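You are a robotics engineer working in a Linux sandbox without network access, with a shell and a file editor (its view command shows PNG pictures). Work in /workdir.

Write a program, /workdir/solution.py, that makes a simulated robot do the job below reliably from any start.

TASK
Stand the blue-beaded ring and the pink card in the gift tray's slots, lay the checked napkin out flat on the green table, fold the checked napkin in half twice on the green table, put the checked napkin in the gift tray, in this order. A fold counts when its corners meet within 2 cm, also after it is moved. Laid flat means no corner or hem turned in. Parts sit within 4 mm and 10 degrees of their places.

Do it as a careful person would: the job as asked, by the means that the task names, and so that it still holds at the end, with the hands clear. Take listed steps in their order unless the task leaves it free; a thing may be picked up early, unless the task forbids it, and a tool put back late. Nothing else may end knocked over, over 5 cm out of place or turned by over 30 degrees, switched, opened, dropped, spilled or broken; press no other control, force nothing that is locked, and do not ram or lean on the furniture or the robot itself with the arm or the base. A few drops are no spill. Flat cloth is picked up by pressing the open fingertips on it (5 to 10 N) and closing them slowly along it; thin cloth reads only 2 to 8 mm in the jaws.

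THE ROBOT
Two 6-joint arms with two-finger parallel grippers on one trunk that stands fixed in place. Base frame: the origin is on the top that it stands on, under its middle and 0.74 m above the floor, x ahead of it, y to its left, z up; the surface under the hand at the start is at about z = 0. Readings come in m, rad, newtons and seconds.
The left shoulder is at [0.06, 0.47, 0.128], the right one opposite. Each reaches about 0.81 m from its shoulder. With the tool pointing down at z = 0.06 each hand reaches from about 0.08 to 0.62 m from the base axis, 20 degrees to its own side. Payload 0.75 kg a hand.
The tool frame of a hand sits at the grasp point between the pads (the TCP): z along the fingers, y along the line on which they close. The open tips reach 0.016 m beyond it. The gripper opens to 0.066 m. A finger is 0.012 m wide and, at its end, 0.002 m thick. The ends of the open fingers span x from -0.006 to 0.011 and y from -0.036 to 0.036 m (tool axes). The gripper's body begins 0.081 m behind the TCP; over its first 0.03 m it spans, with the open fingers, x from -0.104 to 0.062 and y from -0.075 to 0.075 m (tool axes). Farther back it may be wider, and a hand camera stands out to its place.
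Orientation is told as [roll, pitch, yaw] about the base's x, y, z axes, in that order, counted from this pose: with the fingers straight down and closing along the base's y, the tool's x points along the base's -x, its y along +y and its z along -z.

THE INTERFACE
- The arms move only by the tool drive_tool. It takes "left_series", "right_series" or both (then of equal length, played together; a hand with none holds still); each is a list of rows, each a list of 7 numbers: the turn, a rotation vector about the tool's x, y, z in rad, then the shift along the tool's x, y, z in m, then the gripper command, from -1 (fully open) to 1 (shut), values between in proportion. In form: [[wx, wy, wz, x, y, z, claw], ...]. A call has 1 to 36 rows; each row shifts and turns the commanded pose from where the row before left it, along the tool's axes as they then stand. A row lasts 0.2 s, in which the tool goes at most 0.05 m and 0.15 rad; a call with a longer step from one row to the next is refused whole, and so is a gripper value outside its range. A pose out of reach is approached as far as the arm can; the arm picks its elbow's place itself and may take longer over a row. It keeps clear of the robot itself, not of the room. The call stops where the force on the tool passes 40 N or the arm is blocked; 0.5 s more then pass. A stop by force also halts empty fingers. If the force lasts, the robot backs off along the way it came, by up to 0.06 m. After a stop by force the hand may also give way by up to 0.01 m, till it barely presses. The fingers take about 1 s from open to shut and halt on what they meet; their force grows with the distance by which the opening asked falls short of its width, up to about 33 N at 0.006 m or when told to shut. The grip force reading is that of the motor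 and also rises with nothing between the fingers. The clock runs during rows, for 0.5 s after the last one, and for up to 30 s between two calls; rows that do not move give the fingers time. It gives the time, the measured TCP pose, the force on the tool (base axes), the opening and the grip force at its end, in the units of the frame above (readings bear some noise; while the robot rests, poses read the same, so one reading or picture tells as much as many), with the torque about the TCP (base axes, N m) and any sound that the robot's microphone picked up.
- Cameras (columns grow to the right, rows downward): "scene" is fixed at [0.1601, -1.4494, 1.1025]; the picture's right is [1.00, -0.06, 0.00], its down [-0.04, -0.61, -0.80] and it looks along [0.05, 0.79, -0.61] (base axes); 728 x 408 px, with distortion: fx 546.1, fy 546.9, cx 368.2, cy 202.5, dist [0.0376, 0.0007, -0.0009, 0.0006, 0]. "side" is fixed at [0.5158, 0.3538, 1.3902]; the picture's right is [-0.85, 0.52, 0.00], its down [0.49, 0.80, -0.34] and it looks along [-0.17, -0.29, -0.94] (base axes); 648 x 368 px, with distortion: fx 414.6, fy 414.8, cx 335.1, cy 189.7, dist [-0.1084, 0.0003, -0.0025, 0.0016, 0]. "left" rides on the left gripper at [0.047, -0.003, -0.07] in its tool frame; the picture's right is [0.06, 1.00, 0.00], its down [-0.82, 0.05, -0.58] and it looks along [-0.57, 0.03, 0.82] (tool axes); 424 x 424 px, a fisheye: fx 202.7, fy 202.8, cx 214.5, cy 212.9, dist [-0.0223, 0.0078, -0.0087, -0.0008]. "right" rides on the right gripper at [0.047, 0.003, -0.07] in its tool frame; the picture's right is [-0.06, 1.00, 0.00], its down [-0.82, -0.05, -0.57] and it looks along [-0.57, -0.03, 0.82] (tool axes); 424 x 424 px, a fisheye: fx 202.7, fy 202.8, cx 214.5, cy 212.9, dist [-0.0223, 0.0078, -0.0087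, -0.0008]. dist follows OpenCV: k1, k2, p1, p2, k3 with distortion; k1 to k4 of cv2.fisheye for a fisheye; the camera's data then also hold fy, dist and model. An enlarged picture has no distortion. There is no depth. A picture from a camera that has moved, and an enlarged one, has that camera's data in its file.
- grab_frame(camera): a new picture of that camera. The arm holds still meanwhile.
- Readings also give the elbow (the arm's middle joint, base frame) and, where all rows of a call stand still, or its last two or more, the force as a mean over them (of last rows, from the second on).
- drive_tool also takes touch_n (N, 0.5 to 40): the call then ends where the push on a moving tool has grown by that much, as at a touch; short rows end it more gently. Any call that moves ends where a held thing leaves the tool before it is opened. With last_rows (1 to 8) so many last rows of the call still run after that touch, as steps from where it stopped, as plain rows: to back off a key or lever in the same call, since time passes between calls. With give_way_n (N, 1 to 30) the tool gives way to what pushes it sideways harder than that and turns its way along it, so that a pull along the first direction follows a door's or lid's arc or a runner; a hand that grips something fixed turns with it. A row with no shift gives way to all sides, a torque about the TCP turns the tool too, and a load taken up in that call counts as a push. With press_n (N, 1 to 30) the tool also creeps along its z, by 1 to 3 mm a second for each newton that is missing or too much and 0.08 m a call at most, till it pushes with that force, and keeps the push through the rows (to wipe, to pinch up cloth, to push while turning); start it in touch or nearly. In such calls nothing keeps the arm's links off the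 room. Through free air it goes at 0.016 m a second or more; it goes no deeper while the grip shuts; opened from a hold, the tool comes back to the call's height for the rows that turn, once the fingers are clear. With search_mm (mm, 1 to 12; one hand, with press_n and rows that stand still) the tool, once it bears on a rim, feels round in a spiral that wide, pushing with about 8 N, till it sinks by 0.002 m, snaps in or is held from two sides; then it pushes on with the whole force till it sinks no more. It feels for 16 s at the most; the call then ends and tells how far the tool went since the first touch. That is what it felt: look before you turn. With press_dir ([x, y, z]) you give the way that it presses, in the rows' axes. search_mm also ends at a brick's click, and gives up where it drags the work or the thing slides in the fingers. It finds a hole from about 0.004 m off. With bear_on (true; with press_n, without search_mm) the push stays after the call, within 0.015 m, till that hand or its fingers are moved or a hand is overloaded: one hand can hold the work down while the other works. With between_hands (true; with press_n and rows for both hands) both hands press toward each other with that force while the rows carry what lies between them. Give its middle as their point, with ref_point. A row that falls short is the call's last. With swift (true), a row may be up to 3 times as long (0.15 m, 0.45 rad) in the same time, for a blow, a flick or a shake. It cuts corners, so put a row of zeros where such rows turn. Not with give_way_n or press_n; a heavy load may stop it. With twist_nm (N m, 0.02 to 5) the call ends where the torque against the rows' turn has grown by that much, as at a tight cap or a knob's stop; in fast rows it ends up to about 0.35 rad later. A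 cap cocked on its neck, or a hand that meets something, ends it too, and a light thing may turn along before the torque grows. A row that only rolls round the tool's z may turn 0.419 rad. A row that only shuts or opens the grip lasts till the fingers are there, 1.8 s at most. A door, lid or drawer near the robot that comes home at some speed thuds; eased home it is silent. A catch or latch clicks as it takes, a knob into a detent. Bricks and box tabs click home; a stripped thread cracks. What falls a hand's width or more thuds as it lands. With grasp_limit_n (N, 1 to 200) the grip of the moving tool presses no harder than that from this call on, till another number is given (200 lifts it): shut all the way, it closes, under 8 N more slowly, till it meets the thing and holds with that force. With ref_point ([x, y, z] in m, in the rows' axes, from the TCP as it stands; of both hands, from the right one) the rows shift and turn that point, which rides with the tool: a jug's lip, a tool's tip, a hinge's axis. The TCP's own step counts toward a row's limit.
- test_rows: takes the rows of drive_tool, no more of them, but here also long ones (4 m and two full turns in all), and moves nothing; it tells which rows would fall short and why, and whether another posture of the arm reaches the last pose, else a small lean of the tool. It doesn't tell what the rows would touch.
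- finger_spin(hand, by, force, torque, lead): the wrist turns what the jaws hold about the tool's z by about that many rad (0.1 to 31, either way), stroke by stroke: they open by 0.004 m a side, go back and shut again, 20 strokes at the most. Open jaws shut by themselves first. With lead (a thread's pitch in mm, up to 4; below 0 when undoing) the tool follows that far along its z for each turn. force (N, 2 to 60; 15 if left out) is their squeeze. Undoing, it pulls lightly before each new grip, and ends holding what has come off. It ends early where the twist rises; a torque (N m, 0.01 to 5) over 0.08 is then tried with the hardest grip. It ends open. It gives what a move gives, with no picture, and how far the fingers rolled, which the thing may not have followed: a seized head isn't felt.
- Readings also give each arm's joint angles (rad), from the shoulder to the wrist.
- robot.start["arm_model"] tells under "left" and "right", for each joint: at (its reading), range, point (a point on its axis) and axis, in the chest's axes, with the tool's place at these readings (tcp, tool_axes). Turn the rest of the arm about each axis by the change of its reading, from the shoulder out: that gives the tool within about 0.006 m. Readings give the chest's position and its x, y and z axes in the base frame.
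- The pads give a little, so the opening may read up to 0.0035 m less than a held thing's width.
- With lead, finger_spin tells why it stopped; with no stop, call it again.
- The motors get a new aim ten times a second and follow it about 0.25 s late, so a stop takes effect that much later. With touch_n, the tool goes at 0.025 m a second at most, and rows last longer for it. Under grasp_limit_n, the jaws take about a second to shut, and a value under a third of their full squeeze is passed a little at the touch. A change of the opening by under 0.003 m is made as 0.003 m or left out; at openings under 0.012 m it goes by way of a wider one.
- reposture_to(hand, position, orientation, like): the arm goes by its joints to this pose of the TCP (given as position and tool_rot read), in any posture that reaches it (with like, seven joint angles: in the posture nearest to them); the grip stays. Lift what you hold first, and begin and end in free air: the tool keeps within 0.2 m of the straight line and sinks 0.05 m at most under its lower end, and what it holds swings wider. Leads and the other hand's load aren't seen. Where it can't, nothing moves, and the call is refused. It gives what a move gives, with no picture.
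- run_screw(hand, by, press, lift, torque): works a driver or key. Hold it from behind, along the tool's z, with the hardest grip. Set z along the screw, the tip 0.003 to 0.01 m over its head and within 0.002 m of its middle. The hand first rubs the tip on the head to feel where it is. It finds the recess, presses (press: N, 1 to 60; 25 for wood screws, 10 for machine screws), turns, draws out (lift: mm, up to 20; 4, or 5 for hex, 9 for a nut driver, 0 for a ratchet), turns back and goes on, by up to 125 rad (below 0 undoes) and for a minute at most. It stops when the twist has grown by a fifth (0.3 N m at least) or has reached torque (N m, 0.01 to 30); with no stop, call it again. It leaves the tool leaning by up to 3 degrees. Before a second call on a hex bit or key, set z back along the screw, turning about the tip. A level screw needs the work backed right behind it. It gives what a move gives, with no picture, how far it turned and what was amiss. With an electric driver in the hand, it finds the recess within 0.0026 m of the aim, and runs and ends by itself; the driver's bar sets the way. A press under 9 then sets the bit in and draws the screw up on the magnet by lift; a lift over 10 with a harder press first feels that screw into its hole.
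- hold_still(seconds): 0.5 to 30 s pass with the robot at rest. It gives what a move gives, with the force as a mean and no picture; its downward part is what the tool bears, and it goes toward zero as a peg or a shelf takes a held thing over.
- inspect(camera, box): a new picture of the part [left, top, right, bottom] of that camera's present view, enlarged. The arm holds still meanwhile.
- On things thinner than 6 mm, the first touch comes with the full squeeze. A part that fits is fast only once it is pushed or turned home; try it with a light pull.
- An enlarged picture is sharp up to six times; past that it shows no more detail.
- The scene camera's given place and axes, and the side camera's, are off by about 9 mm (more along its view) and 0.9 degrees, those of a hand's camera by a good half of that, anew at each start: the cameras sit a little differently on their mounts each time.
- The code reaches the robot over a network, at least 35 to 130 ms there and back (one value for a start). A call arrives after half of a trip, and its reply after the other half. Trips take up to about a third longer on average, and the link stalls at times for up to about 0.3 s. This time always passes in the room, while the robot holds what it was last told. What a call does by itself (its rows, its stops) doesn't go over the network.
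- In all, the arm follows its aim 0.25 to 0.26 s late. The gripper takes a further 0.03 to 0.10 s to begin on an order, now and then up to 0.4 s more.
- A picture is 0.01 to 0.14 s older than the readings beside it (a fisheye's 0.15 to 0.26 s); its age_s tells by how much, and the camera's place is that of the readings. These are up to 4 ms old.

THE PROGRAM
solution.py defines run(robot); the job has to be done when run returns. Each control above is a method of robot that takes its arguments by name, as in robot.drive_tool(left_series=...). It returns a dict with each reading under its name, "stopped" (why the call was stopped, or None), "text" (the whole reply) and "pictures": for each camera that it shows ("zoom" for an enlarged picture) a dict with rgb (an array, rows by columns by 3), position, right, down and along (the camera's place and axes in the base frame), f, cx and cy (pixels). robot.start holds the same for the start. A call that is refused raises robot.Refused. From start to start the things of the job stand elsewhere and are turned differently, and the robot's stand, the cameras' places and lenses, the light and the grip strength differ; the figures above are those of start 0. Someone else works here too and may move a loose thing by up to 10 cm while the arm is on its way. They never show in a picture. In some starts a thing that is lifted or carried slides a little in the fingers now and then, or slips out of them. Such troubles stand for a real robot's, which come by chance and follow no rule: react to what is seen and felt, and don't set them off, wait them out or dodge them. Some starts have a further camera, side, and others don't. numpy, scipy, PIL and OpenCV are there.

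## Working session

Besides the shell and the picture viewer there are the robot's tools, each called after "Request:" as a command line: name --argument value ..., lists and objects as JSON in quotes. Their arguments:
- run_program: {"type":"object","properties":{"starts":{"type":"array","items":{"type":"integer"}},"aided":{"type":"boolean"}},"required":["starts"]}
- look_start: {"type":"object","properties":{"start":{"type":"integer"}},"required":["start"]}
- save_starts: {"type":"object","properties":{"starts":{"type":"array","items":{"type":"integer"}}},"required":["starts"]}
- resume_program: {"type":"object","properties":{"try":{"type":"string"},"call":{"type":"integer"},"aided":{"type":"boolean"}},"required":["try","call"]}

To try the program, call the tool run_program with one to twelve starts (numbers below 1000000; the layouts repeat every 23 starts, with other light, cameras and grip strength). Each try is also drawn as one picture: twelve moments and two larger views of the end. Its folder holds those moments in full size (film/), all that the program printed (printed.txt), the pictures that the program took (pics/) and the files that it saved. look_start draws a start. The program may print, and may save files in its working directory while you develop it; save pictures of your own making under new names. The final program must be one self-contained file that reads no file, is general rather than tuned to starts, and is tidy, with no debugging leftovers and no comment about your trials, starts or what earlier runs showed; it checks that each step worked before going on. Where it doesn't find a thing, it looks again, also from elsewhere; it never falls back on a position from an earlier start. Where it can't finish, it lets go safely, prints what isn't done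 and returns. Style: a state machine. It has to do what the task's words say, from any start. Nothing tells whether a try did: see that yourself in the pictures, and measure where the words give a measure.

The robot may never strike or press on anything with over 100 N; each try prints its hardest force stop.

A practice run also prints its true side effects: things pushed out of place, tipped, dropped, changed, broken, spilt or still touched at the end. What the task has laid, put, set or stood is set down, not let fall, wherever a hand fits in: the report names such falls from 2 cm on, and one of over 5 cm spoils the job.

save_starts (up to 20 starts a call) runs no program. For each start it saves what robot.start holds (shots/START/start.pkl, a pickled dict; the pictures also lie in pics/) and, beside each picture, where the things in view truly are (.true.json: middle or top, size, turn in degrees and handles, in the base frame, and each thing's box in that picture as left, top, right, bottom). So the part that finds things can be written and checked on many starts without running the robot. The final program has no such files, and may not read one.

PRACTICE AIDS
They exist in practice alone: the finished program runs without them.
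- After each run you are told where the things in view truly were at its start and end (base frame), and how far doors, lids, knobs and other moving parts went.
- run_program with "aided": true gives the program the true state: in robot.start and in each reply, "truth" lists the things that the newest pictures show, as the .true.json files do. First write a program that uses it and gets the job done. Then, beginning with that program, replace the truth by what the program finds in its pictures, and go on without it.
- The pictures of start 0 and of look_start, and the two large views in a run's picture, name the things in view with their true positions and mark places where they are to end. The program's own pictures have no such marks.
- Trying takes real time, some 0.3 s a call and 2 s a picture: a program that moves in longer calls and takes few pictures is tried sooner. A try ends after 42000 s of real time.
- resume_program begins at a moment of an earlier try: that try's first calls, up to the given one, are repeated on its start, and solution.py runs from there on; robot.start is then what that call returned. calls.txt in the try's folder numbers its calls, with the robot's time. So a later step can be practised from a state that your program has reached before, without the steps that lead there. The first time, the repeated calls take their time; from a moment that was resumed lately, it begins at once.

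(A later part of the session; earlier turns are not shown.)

```bash
cd /workdir; cat src/h_parts.py
```

```text
from g_cloth import *

# ---------------------------------------------------------------------------- handling the rigid things

FOOT = 0.078                    # length of the ring's and the card's lower edge
SLOT_LIP, SLOT_FLOOR = 0.025, 0.013

# A hand's pose in a thing's frame, with the opening beforehand and the width that is held.
Grasp = namedtuple("Grasp", "awkward pose opening width")
# A thing's place in the room, its shape, its height with all on it, its edges, how it may lie, and its grasps.
Item = namedtuple("Item", "place shape top edges spread grasps")
# A thing in a hand: its name, its frame in the hand's, balls round it, and the grasp.
Cargo = namedtuple("Cargo", "name held balls grasp")


def grasps_across(height, depths, opening, width, offsets=(0.0,), askews=(0.0,)):
    """Grasps that close across a thing's length at a height, with the fingertips so much deeper; handiest first."""
    grasps = []
    for lean, depth, offset, askew, turn in itertools.product(np.arange(-12, 13) * 0.075, depths, offsets, askews, (0, np.pi)):
        R = attitude(turn + askew, lean)
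        if offset * R[0, 2] < 0.015:
            awkward = 4 * lean ** 2 + 0.5 * lean + 4 * abs(askew) + 40 * abs(offset) + 80 * (depths[0] - depth)
            grasps.append(Grasp(awkward, Pose(offset * X + height * Z + depth * R[:, 2], R), opening, width))
    return sorted(grasps, key=lambda grasp: grasp.awkward)


def grasps_of_posts():
    """Grasps of the two large beads of either post, from aslant, that pass under the medallion."""
    grasps = []
    for rank, (outward, lean) in enumerate(np.radians([(45, 50), (40, 46), (40, 56), (55, 53)])):
        for side, face, turn in itertools.product((1, -1), (1, -1), (0, np.pi)):
            toward = -face * (np.pi / 2 + side * outward)
            R = attitude(toward + turn, lean, toward)
            grasps.append(Grasp(0.3 * rank + 0.1 * turn, Pose([side * 0.035, 0, 0.042] + 0.005 * R[:, 2], R), 0.028, 0.018))
    return sorted(grasps, key=lambda grasp: grasp.awkward)


def fallen_ring_edges(picture, camera):
    return bead_edges(picture, camera) + ring_edges(picture, camera)[:int(camera[2] > RING.top + 0.02)]


STAND_GRASPS = grasps_across(0.017, [0.008], 0.044, 0.031, offsets=(0.0, 0.03, -0.03))
ITEMS = {"ring": Item("ring", RING, RING.top, ring_edges, STANDING,
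                      grasps_across(0.0625, [0.026, 0.012], OPEN, 0.058, askews=(0, 0.25, -0.25, 0.45, -0.45))),
         "fallen ring": Item("ring", RING._replace(size=(0.088, 0.08)), 0.06, fallen_ring_edges, LOOSE, grasps_of_posts()),
         "cornered ring": Item("ring", RING, RING.top, ring_edges, STANDING, grasps_of_posts()),
         "card": Item("stand", STAND, CARD_TOP, wood_edges(STAND), STANDING,
                      grasps_across(0.05, [0.018, 0.006], 0.02, 0.001, offsets=(0.0, 0.025, -0.025))),
         "full stand": Item("stand", STAND, CARD_TOP, wood_edges(STAND), STANDING, STAND_GRASPS),
         "stand": Item("stand", STAND, STAND.top, wood_edges(STAND), STANDING, STAND_GRASPS),
         "block": Item("block", BLOCK, BLOCK.top, wood_edges(BLOCK), STANDING,
                       grasps_across(0.018, [0.008], 0.052, 0.037, offsets=(0.0, 0.03, -0.03)))}


def look_at(body, arm, target, toward, distance=0.17):
    """A list with a picture of the table round a point, the fingers leaning about toward a bearing; or an empty one."""
    poses, costs = [], []
    for lean, way, turn in itertools.product((0.1, 0.4, 0.7), np.arange(0, 6, np.pi / 4), (0, 1.2, -1.2)):
        R = attitude(bearing(target - arm.shoulder) + turn, lean, way)
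        poses.append(Pose(at_height(target, 0.04) - R @ [arm.mount.p[0], 0, distance], R))
        costs.append(3 * norm(lean * heading(way) - 0.35 * heading(toward)))
    for choice in body.ranked(arm, poses, costs)[:4]:
        try:
            body.travel(body.alone(arm, choice.q), widths={arm: OPEN})
            return [body.look(arm)]
        except NoWay:
            continue
    return []


def find_tray(body, tray):
    """The tray's x, y and yaw, from looks at where it was and round there."""
    pictures = []
    for shift, toward in ((0 * X, 0.0), (0 * X, 2.5), (0.08 * Y, -1.5), (-0.08 * Y, 1.0), (0.08 * X, 0.5)):
        pictures += look_at(body, body.right, at_height(tray, 0) + shift, toward, 0.24)
        for guess in (tray, guess_tray(pictures)) if len(pictures) > 1 else ():
            seen, agreeing = (None, 0) if guess is None else fit_tray(pictures, guess)
            LOG('tray', seen, agreeing)
            if agreeing > 0.4:
                return seen
    raise Trouble("the tray is nowhere to be seen")


def spot(room, name, pictures, centre, side):
    """A thing's frame in a square round a point, as these pictures show it; or None."""
    if name == "fallen ring":
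        return spot_fallen_ring(pictures, room)
    search, item = Search(pictures, room, centre, side), ITEMS[name]
    if name == "ring":
        box = search.ring()
    elif name in ("card", "full stand"):
        box = search.stand()
    else:
        box = search.empty(item.shape, [box for key, box in room.boxes.items() if key in {"stand", "block"} - {item.place}])
    return box and frame_of(box)


def has_fallen(frame):
    return frame.R[2, 2] < 0.9


def note_place(room, name, frame):
    item = ITEMS["fallen ring" if name.endswith("ring") and has_fallen(frame) else name.replace("fallen ", "")]
    middle = frame.p + frame.R[:, 2] * item.shape.top / 2
    room.frames[item.place] = frame
    room.boxes[item.place] = Box(at_height(middle, 0), bearing(frame.R[:, 0]), item.shape.size, item.top + max(frame.p[2], 0))


def nearest_arm(body, point):
    return min(body.arms, key=lambda arm: norm(point - arm.shoulder))


def confirm(body, name, frame):
    """A thing's frame as a look from close by shows it, or None if it isn't about there."""
    arm = nearest_arm(body, frame.p)
    if not look_at(body, arm, frame.p, bearing(frame.p - arm.shoulder), 0.14):
        return frame
    seen = measure(body, arm, name, frame, (0.01, 0.01, 0.008, 0.05, 0.08, 0.1) if name.endswith("ring") else None)
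    if seen is None or has_fallen(seen) or box_distance(body.room.boxes["slots"], at_height(seen.p, 0)) < 0:
        return seen
    return level(seen, 0.0)


def find(body, name, near):
    """Find a thing by looking round a point in widening circles."""
    room, pictures = body.room, []
    places = [near + radius * heading(angle) for radius, angles in ((0, (0, 0)), (0.12, (0, 2, 4)), (0.3, range(6)))
              for angle in angles]
    for k, place in enumerate(place for place in places if room.on_table(place) > 0.03):
        arm = nearest_arm(body, place)
        pictures += look_at(body, arm, place, bearing(place - arm.shoulder) + 1.5 * (-1) ** k)
        for kind in [name] + ["fallen ring"] * (name == "ring") if len(pictures) > 1 else ():
            frame = spot(room, kind, pictures, near, 0.4 if k < 4 else 0.8)
            frame = frame and confirm(body, kind, frame)
            if frame and name != "ring" and ITEMS[name].place in room.frames:
                frame = max(both_ways(frame), key=lambda way: way.R[:, 0] @ room.frames[ITEMS[name].place].R[:, 0])
            if frame:
                return note_place(room, name, frame)
    raise Trouble(f"the {name} is nowhere to be seen")


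def level(frame, z):
    return Pose(at_height(frame.p, z), rot(bearing(frame.R[:, 0]) * Z))


def both_ways(frame, lift=0.0):
    return [compose(frame, Pose(lift * Z, rot(turn * Z))) for turn in (0, np.pi)]


def best_fit(picture, frame, edges, spread, slides=False):
    """Like refine; for a thing that may have slid in the fingers, also from where it may have slid to."""
    best = refine(picture, frame, edges, spread)
    for x, z in itertools.product((0, 0.012, -0.012), (-0.006, -0.02)) if slides else ():
        if best[1] < 0.7:
            best = max(best, refine(picture, shifted(frame, frame.R @ [x, 0, z]), edges, spread), key=lambda fit: fit[1])
    return best


def measure(body, arm, name, frame, spread=None):
    """A thing's frame as a close look shows it, or None if it isn't about there."""
    item = ITEMS[name]
    picture = body.zoom(arm, frame.p + frame.R[:, 2] * (item.top - 0.02 if name == "fallen ring" else item.shape.top - 0.01), 0.065)
    seen, agreeing = best_fit(picture, frame, item.edges, spread or item.spread, slides=arm.cargo is not None)
    LOG('fit', picture, name, seen, agreeing, frame)
    return seen if agreeing > 0.42 else None


def cargo_of(name, grasp, frame_in_hand):
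    """A thing in the hand. The card is given by its stand's frame, and lies flat between the pads."""
    held = frame_in_hand
    if name == "card":
        up, across = unit(held.R[:, 2] * [1, 0, 1]), np.sign(held.R[1, 1]) * Y
        held = Pose(held.p * [1, 0, 1] + CARD_FOOT * up, np.array([np.cross(across, up), across, up]).T)
    ring = name.endswith("ring")
    length, radius, foot = (0.092, 0.011, 0) if ring else (FOOT + 0.004, 0.008, 0) if name == "card" else (0.108, 0.018, -0.004)
    top = RING.top if ring else ITEMS[name].top
    balls = np.array([[x, 0, z, radius] for x in np.linspace(radius - length / 2, length / 2 - radius, 5)
                      for z in np.linspace(foot + radius, max(top - radius, foot + radius), 4)] + [[0, 0, 0.062, 0.03]] * ring)
    return Cargo(name, held, np.c_[held.p + balls[:, :3] @ held.R.T, balls[:, 3]], grasp)


def clear_of(name, frame, pose):
    """How far a hand has to draw back from a grasp till its fingertips are above the thing."""
    return (ITEMS[name].top + max(frame.p[2], 0) + 0.002 - pose.p[2]) / -pose.R[2, 2]


def plan_carry(body, arm, start, goals, skip=()):
    """Joint angles that carry the cargo from a posture to one of these frames, as low as the way allows.

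    Frames near the first one are preferred."""
    name, origin = arm.cargo.name, arm.pose_at(start)
    loose = [*skip, "napkin", "bed", "slots", ITEMS[name].place]
    ends = body.ranked(arm, [compose(goal, inverse(arm.cargo.held)) for goal in goals],
                       [100 * norm(goal.p - goals[0].p) for goal in goals], ["napkin", ITEMS[name].place])
    skip = [*skip] if name == "card" else [*skip, ITEMS[name].place]
    for rise, aside, (_, end, _) in itertools.product((0.016, 0.04, 0.065, 0.1), (0, 0.06, -0.06, 0.13, -0.13), ends[:5]):
        z = max(origin.p[2] + rise, end.p[2])
        first, last = Pose(at_height(origin.p, z), origin.R), Pose(at_height(end.p, z), end.R)
        middle = shifted(blend(first, last, 0.5), aside * np.cross(Z, unit(last.p - first.p)))
        try:
            up = body.plan({arm: [first]}, {arm: start}, 0.008, loose)[arm]
            if body.clearance({arm: up[-1]}, skip=skip) < 0.004:
                continue
            over = body.plan({arm: [middle, last]}, {arm: up[-1]}, 0.025, skip)[arm]
            if min(body.clearance({arm: q}, skip=skip) for q in over) > 0.004:
                return up + over + body.plan({arm: [end]}, {arm: over[-1]}, 0.008, loose)[arm]
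        except NoWay:
            continue
    raise NoWay(f"no free way to carry the {name}")


def choose_grasp(body, arm, name, goals):
    """The handiest grasp by which a hand can take a thing, and carry it to one of its goals if it has any; or None."""
    item, frame, width = ITEMS[name], body.room.frames[ITEMS[name].place], arm.width
    skip, choices = [item.place, "napkin", "bed"], []
    try:
        for grasp in item.grasps:
            pose, arm.width = compose(frame, grasp.pose), grasp.opening
            if sum(choice.cost < grasp.awkward for choice in choices) > 3 or pose.R[2, 2] > -0.55:
                continue
            here = [body.ranked(arm, [backed(pose, by)], skip=skip) for by in (0, clear_of(name, frame, pose) + 0.025)]
            there = all(here) and body.ranked(arm, [compose(goal, grasp.pose) for goal in goals or [frame]],
                                              [100 * norm(goal.p - goals[0].p) for goal in goals] or None, skip)
            if there:
                choices.append(Choice(grasp.awkward + here[0][0].cost + there[0].cost, grasp, here[0][0].q))
        for _, grasp, q in sorted(choices, key=lambda choice: choice.cost)[:5]:
            arm.width, arm.cargo = grasp.width, cargo_of(name, grasp, inverse(grasp.pose))
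            try:
                if not goals or plan_carry(body, arm, q, goals, ["arms"]):
                    return grasp
            except NoWay:
                continue
        return None
    finally:
        arm.width, arm.cargo = width, None


def take(body, arm, name, grasp):
    """Close in on a thing, measuring it on the way, and grasp it."""
    item, room = ITEMS[name], body.room
    frame, skip = room.frames[item.place], [item.place, "napkin", "bed"]
    clear = clear_of(name, frame, compose(frame, grasp.pose))
    above = arm.solve(backed(compose(frame, grasp.pose), clear + 0.025))
    body.travel(body.alone(arm, above), widths={arm: grasp.opening})
    for stops, step in (([clear + 0.012, clear], 0.006), ([0.0], 0.008)):
        frame = measure(body, arm, name, frame)
        if frame is None:
            raise Trouble(f"the {name} is not where it was")
        note_place(room, name, frame)
        body.follow({arm: [backed(compose(frame, grasp.pose), by) for by in stops]}, step=step, rest=1, skip=skip)
    LOG('at', arm, compose(inverse(compose(frame, grasp.pose)), arm.pose))
    body.grip({arm: max(grasp.width - 0.016, 0.0)})
    LOG('gripped', arm)
    frame = -0.009 < arm.gap - grasp.width < 0.002 and measure(body, arm, name, frame, LOOSE if item.place == "ring" else None)
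    if not frame:
        body.grip({arm: grasp.opening})
        body.move({arm: backed(arm.aim, clear + 0.025)}, step=0.015, skip=skip)
        raise Trouble(f"the grasp of the {name} missed")
    note_place(room, "stand" if name == "card" else name, frame)
    room.homes.setdefault(item.place, level(frame, 0.0))
    arm.cargo = cargo_of(name, grasp._replace(width=arm.gap), compose(inverse(arm.pose), frame))


def check_cargo(body, arm):
    """Measure anew how the cargo sits in the hand."""
    name, held, _, grasp = arm.cargo
    seen = measure(body, arm, name, compose(arm.pose, held), LOOSE)
    if seen is None:
        raise Trouble(f"the {name} is not in the hand as it was grasped")
    arm.cargo = cargo_of(name, grasp, compose(inverse(arm.pose), seen))


def carry(body, arm, goals):
    plan = plan_carry(body, arm, arm.goal, goals)
    if arm.cargo.name != "card":
        body.room.boxes.pop(ITEMS[arm.cargo.name].place, None)
    body.run({arm: plan}, rest=1)


def let_go(body, arm):
    """Open the jaws, draw back and note where the cargo stands; returns its frame.

    The ring tips over easily, so the open jaws are first centred over its foot."""
    name, held, _, grasp = arm.cargo
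    frame, skip = compose(arm.pose, held), [ITEMS[name].place, "napkin", "bed", "slots"]
    arm.cargo = None
    if name != "card":
        note_place(body.room, name, frame)
    body.grip({arm: grasp.opening}, pace=0.004)
    arm.push = np.zeros(3)
    seen = name == "ring" and measure(body, arm, name, frame, LOOSE)
    if seen:
        frame, across = seen, arm.pose.R[:, 1]
        off = (seen.p + RIM[0, 2] * Z - arm.pose.p) @ across
        LOG('centre', off)
        body.settle({arm: shifted(arm.pose, off * across)}, 0.0012, 2, skip)
    body.move({arm: backed(arm.aim, clear_of(name.replace("fallen ", ""), frame, arm.aim) + 0.025)},
              step=0.008, rest=1, skip=skip)
    return frame


def put_down(body, arm):
    """Stand the cargo on the table right below."""
    name, held = arm.cargo.name, arm.cargo.held
    frame = compose(arm.aim, held)
    body.follow({arm: [compose(level(frame, z), inverse(held)) for z in (0.008, 0.002)]},
                step=0.004, free=False, skip=["napkin"])
    body.bear_down([arm], 3)
    LOG('down', arm, compose(arm.pose, held))
    note_place(body.room, name, level(let_go(body, arm), 0.0))


def bring(body, arm, name, goals):
    """Move a thing to one of its goals; tells whether this hand can."""
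    if arm.cargo is None:
        grasp = choose_grasp(body, arm, name, goals)
        if grasp is None:
            return False
        take(body, arm, name, grasp)
    carry(body, arm, goals)
    check_cargo(body, arm)
    put_down(body, arm)
    return True


def nudge_path(body, arm, frame, push, inward):
    """Poses of the shut fingers, in the stand's frame, that push its end on one side of the middle; or None."""
    along, skip, starts, costs = np.sign(push) * X, ["stand", "napkin"], [], []
    for off, yaw, lean, aside in itertools.product((0.005, 0.0), (np.pi / 2, -np.pi / 2), (0.45, 0.6, 0.75), (0.7, 1.0, 1.6)):
        R = attitude(yaw, lean, bearing(along + aside * inward))
        leading = 0.005 * np.sign(R[:, 0] @ along) * R[:, 0]
        starts.append(compose(frame, Pose(0.012 * Z - (STAND.size[0] / 2 + 0.016) * along + off * inward - leading, R)))
        costs.append(-1000 * off)
    for _, start, q in body.ranked(arm, starts, costs, skip):
        last = shifted(start, push * frame.R[:, 0])
        path = [backed(start, 0.09), start, shifted(last, 0.012 * frame.R @ along), last, backed(last, 0.09)]
        try:
            rows = body.plan({arm: path}, {arm: q}, 0.02, skip + ["arms"])[arm]
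        except NoWay:
            continue
        if all(arm.margin(row) > 0.04 and body.room.clearance(arm.balls(row), skip=skip) > 0.003 for row in rows):
            return [compose(inverse(frame), pose) for pose in path]
    return None


def plan_nudge(body, arm):
    """The lengthwise push, veering from the arm's base, after which the stand is surest to be within a grasp."""
    room, frame, width, options = body.room, body.room.frames["stand"], arm.width, []
    inward = np.sign((arm.shoulder - frame.p) @ frame.R[:, 1]) * Y
    for push in (0.05, -0.05, 0.07, -0.07, 0.09, -0.09, 0.03, -0.03):
        outcomes = [compose(frame, Pose(0.9 * push * X - 0.01 * veer * abs(push) * inward, rot(-veer * push * inward[1] * Z)))
                    for veer in (0.0, 2.0, 4.0)]
        arm.width, graspable = 0.0, 0
        path = nudge_path(body, arm, frame, push, inward)
        for outcome in outcomes if path else ():
            note_place(room, "full stand", outcome)
            corners = rectangle(outcome.p, bearing(outcome.R[:, 0]), STAND.size, 0.0)
            if room.distance(corners, ["stand", "napkin"]).min() > 0.005:
                graspable += choose_grasp(body, arm, "full stand", []) is not None
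        options.append((graspable - 5 * abs(push), push, path))
        if graspable == 3:
            break
    arm.width = width
    note_place(room, "full stand", frame)
    merit, push, path = max(options, key=lambda option: option[0])
    if merit < 0:
        raise Trouble("the card is out of reach")
    return push, path


def nudge_stand(body, arm):
    """Push the stand out from beside an arm's base."""
    room = body.room
    note_place(room, "full stand", confirm(body, "full stand", room.frames["stand"]) or room.frames["stand"])
    push, path = plan_nudge(body, arm)
    body.travel(body.alone(arm, arm.solve(compose(room.frames["stand"], path[0]))), widths={arm: 0.0})
    frame = measure(body, arm, "full stand", room.frames["stand"])
    if frame is None:
        raise Trouble("the stand is not where it was")
    frame = level(frame, 0.0)
    room.homes.setdefault("stand", frame)
    body.follow({arm: [compose(frame, pose) for pose in path]}, step=0.008, free=False, skip=["stand", "napkin"])
    note_place(room, "full stand", shifted(frame, push * frame.R[:, 0]))
    find(body, "full stand", room.frames["stand"].p)


def places_near(frame):
    """Frames just above the table, at this one and then a little off it."""
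    shifts = [0 * X] + [radius * heading(angle) for radius in (0.012, 0.024, 0.034) for angle in np.arange(8) * np.pi / 4]
    return [shifted(frame, shift + 0.012 * Z) for shift in shifts]


def hand_over_places(room, name):
    """Frames just above free table between the hands."""
    places = [np.array([x, y, 0.0]) for x in (0.26, 0.21, 0.31, 0.36) for y in (-0.01, -0.06)]
    place = max(places, key=lambda p: min(room.distance(p, [ITEMS[name].place]), 0.12) - 0.1 * norm(p - places[0]))
    return [Pose(place + 0.012 * Z, rot(yaw * Z)) for yaw in np.arange(0, 6.2, np.pi / 4)]


def places_aside(room, frame):
    """Frames just above free table, near a block's and clear of the work with the napkin."""
    points = grid((0.3, 0.3), (0.6, 0.5), 0.0)[::10, ::10].reshape(-1, 3)
    goals = []
    for turn in (0, np.pi / 4, -np.pi / 4, np.pi / 2):
        yaw = bearing(frame.R[:, 0]) + turn
        corners = points[:, None] + rectangle((0, 0), yaw, BLOCK.size, 0.0)
        corners = np.concatenate([corners, (corners + np.roll(corners, 1, 1)) / 2], 1)
        room_left = np.minimum(box_distance(WORK, corners) + 0.015, room.distance(corners, ["block"])).min(1)
        cost = norm(points - frame.p) + 10 * np.maximum(0.035 - room_left, 0) + 0.03 * abs(turn)
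        goals += [(cost[i], Pose(points[i] + 0.012 * Z, rot(yaw * Z))) for i in np.argsort(cost)[:3]]
    return [goal for _, goal in sorted(goals, key=lambda goal: goal[0])]


# ---------------------------------------------------------------------------- the tray's slots


def insert(body, arm, slot):
    """Sweep one end of the cargo down into the slot and against the slot's end, right it and lower it.

    Tells whether it came to rest on the slot's floor; if not, it is lifted out again."""
    held = max(both_ways(arm.cargo.held), key=lambda way: (arm.pose.R @ way.R[:, 0]) @ slot.R[:, 0])

    def pose(along, z, tilt):
        corner = Pose(np.array([FOOT / 2 + along, 0, z]), rot(tilt * Y))
        return compose(compose(compose(slot, corner), Pose(-FOOT / 2 * X, np.eye(3))), inverse(held))

    def state(tag):  # dev
        LOG('slot', arm, tag, compose(inverse(slot), compose(compose(arm.pose, held), Pose(FOOT / 2 * X, np.eye(3)))))

    skip, tilt, dip = ["slots", "bed", ITEMS[arm.cargo.name].place], 0.12, SLOT_LIP - 0.005
    body.follow({arm: [pose(-0.03, 0.042, tilt), pose(-0.026, 0.034, tilt)]}, step=0.005, rest=1, skip=skip)
    body.settle({arm: pose(-0.023, 0.033, tilt)}, tries=2, skip=skip)
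    state('hover')  # dev
    body.follow({arm: [pose(-0.007, SLOT_LIP - 0.002, tilt), pose(0.0025, dip, tilt)]}, step=0.002, free=False, skip=skip)
    state('slid')  # dev
    body.follow({arm: [pose(0.0025, dip, t) for t in np.linspace(tilt, 0, 7)[1:]] + [pose(0.0025, dip - 0.003, 0.0)]},
                step=0.002, free=False, skip=skip)
    body.move({arm: pose(0.0, SLOT_FLOOR + 0.001, 0.0)}, step=0.002, free=False, skip=skip)
    body.bear_down([arm], 2)
    state('home')  # dev
    if compose(arm.pose, held).p[2] < (SLOT_FLOOR + SLOT_LIP) / 2:
        return True
    arm.push = np.zeros(3)
    body.move({arm: pose(0.0, 0.046, 0.0)}, step=0.005, rest=1, skip=skip)
    return False


def measure_slot(body, arm, name, slot):
    """The slot's frame as the hand that holds its part sees it."""
    beside = at_height(slot.p - compose(arm.pose, arm.cargo.held).p, 0)
    picture = body.zoom(arm, slot.p + 0.03 * Z + beside, 0.05)
    seen, agreeing = refine(picture, slot, slot_edges(name), (0.005, 0.005, 0.001, 1e-4, 1e-4, 0.02), arm.load)
    LOG('fit', picture, 'slot', seen, agreeing, slot)
    if agreeing < 0.25:
        raise Trouble(f"the {name}'s slot is not where it was")
    return Pose(at_height(seen.p, 0), seen.R) if agreeing > 0.45 else slot


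def slot_in(body, arm, name, slot):
    """Stand a part in its slot. Returns the slot's frame as seen, or None if this hand can't take the part."""
    if arm.cargo is None:
        grasp = choose_grasp(body, arm, name, both_ways(slot, 0.046))
        if grasp is None:
            return None
        take(body, arm, name, grasp)
    short = -0.03 * np.sign(arm.cargo.held.R[0, 0]) * X * (name == "ring")
    carry(body, arm, [compose(frame, Pose(short, np.eye(3))) for frame in both_ways(slot, 0.046)])
    if name == "ring":
        check_cargo(body, arm)
    slot = measure_slot(body, arm, name, slot)
    if not insert(body, arm, slot):
        raise Trouble(f"the {name} did not go home in its slot")
    let_go(body, arm)
    if name == "card":
        body.room.boxes["card"] = Box(slot.p, bearing(slot.R[:, 0]), (FOOT, 0.01), SLOT_FLOOR + CARD_SIZE[1])
    return slot


def is_seated(frame, slot):
    middle = compose(inverse(slot), compose(frame, Pose(0.034 * Z, np.eye(3))))
    off = np.abs(middle.p - (SLOT_FLOOR + 0.034) * Z)
    return (off < [0.0035, 0.005, 0.0055]).all() and min(abs(middle.R[0, 0]), middle.R[2, 2]) > 0.99


def card_in_slot(body, arm, slot):
    """The card's frame as seen from over the napkin's bed, or None if it isn't about in its slot."""
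    across = np.cross(slot.R[:, 0], Z)
    choices = body.ranked(arm, [Pose(slot.p - 0.07 * across + 0.11 * Z, attitude(bearing(across), lean)) for lean in (0, 0.2, 0.4)])
    body.travel(body.alone(arm, choices[0].q), widths={arm: OPEN})
    picture = body.zoom(arm, slot.p + 0.05 * Z, 0.07)
    seen, agreeing = refine(picture, shifted(slot, SLOT_FLOOR * Z), card_edges, (0.005, 0.002, 0.005, 0.05, 0.08, 0.03))
    LOG('fit', picture, 'card', seen, agreeing, shifted(slot, SLOT_FLOOR * Z))
    return seen if agreeing > 0.45 else None
```

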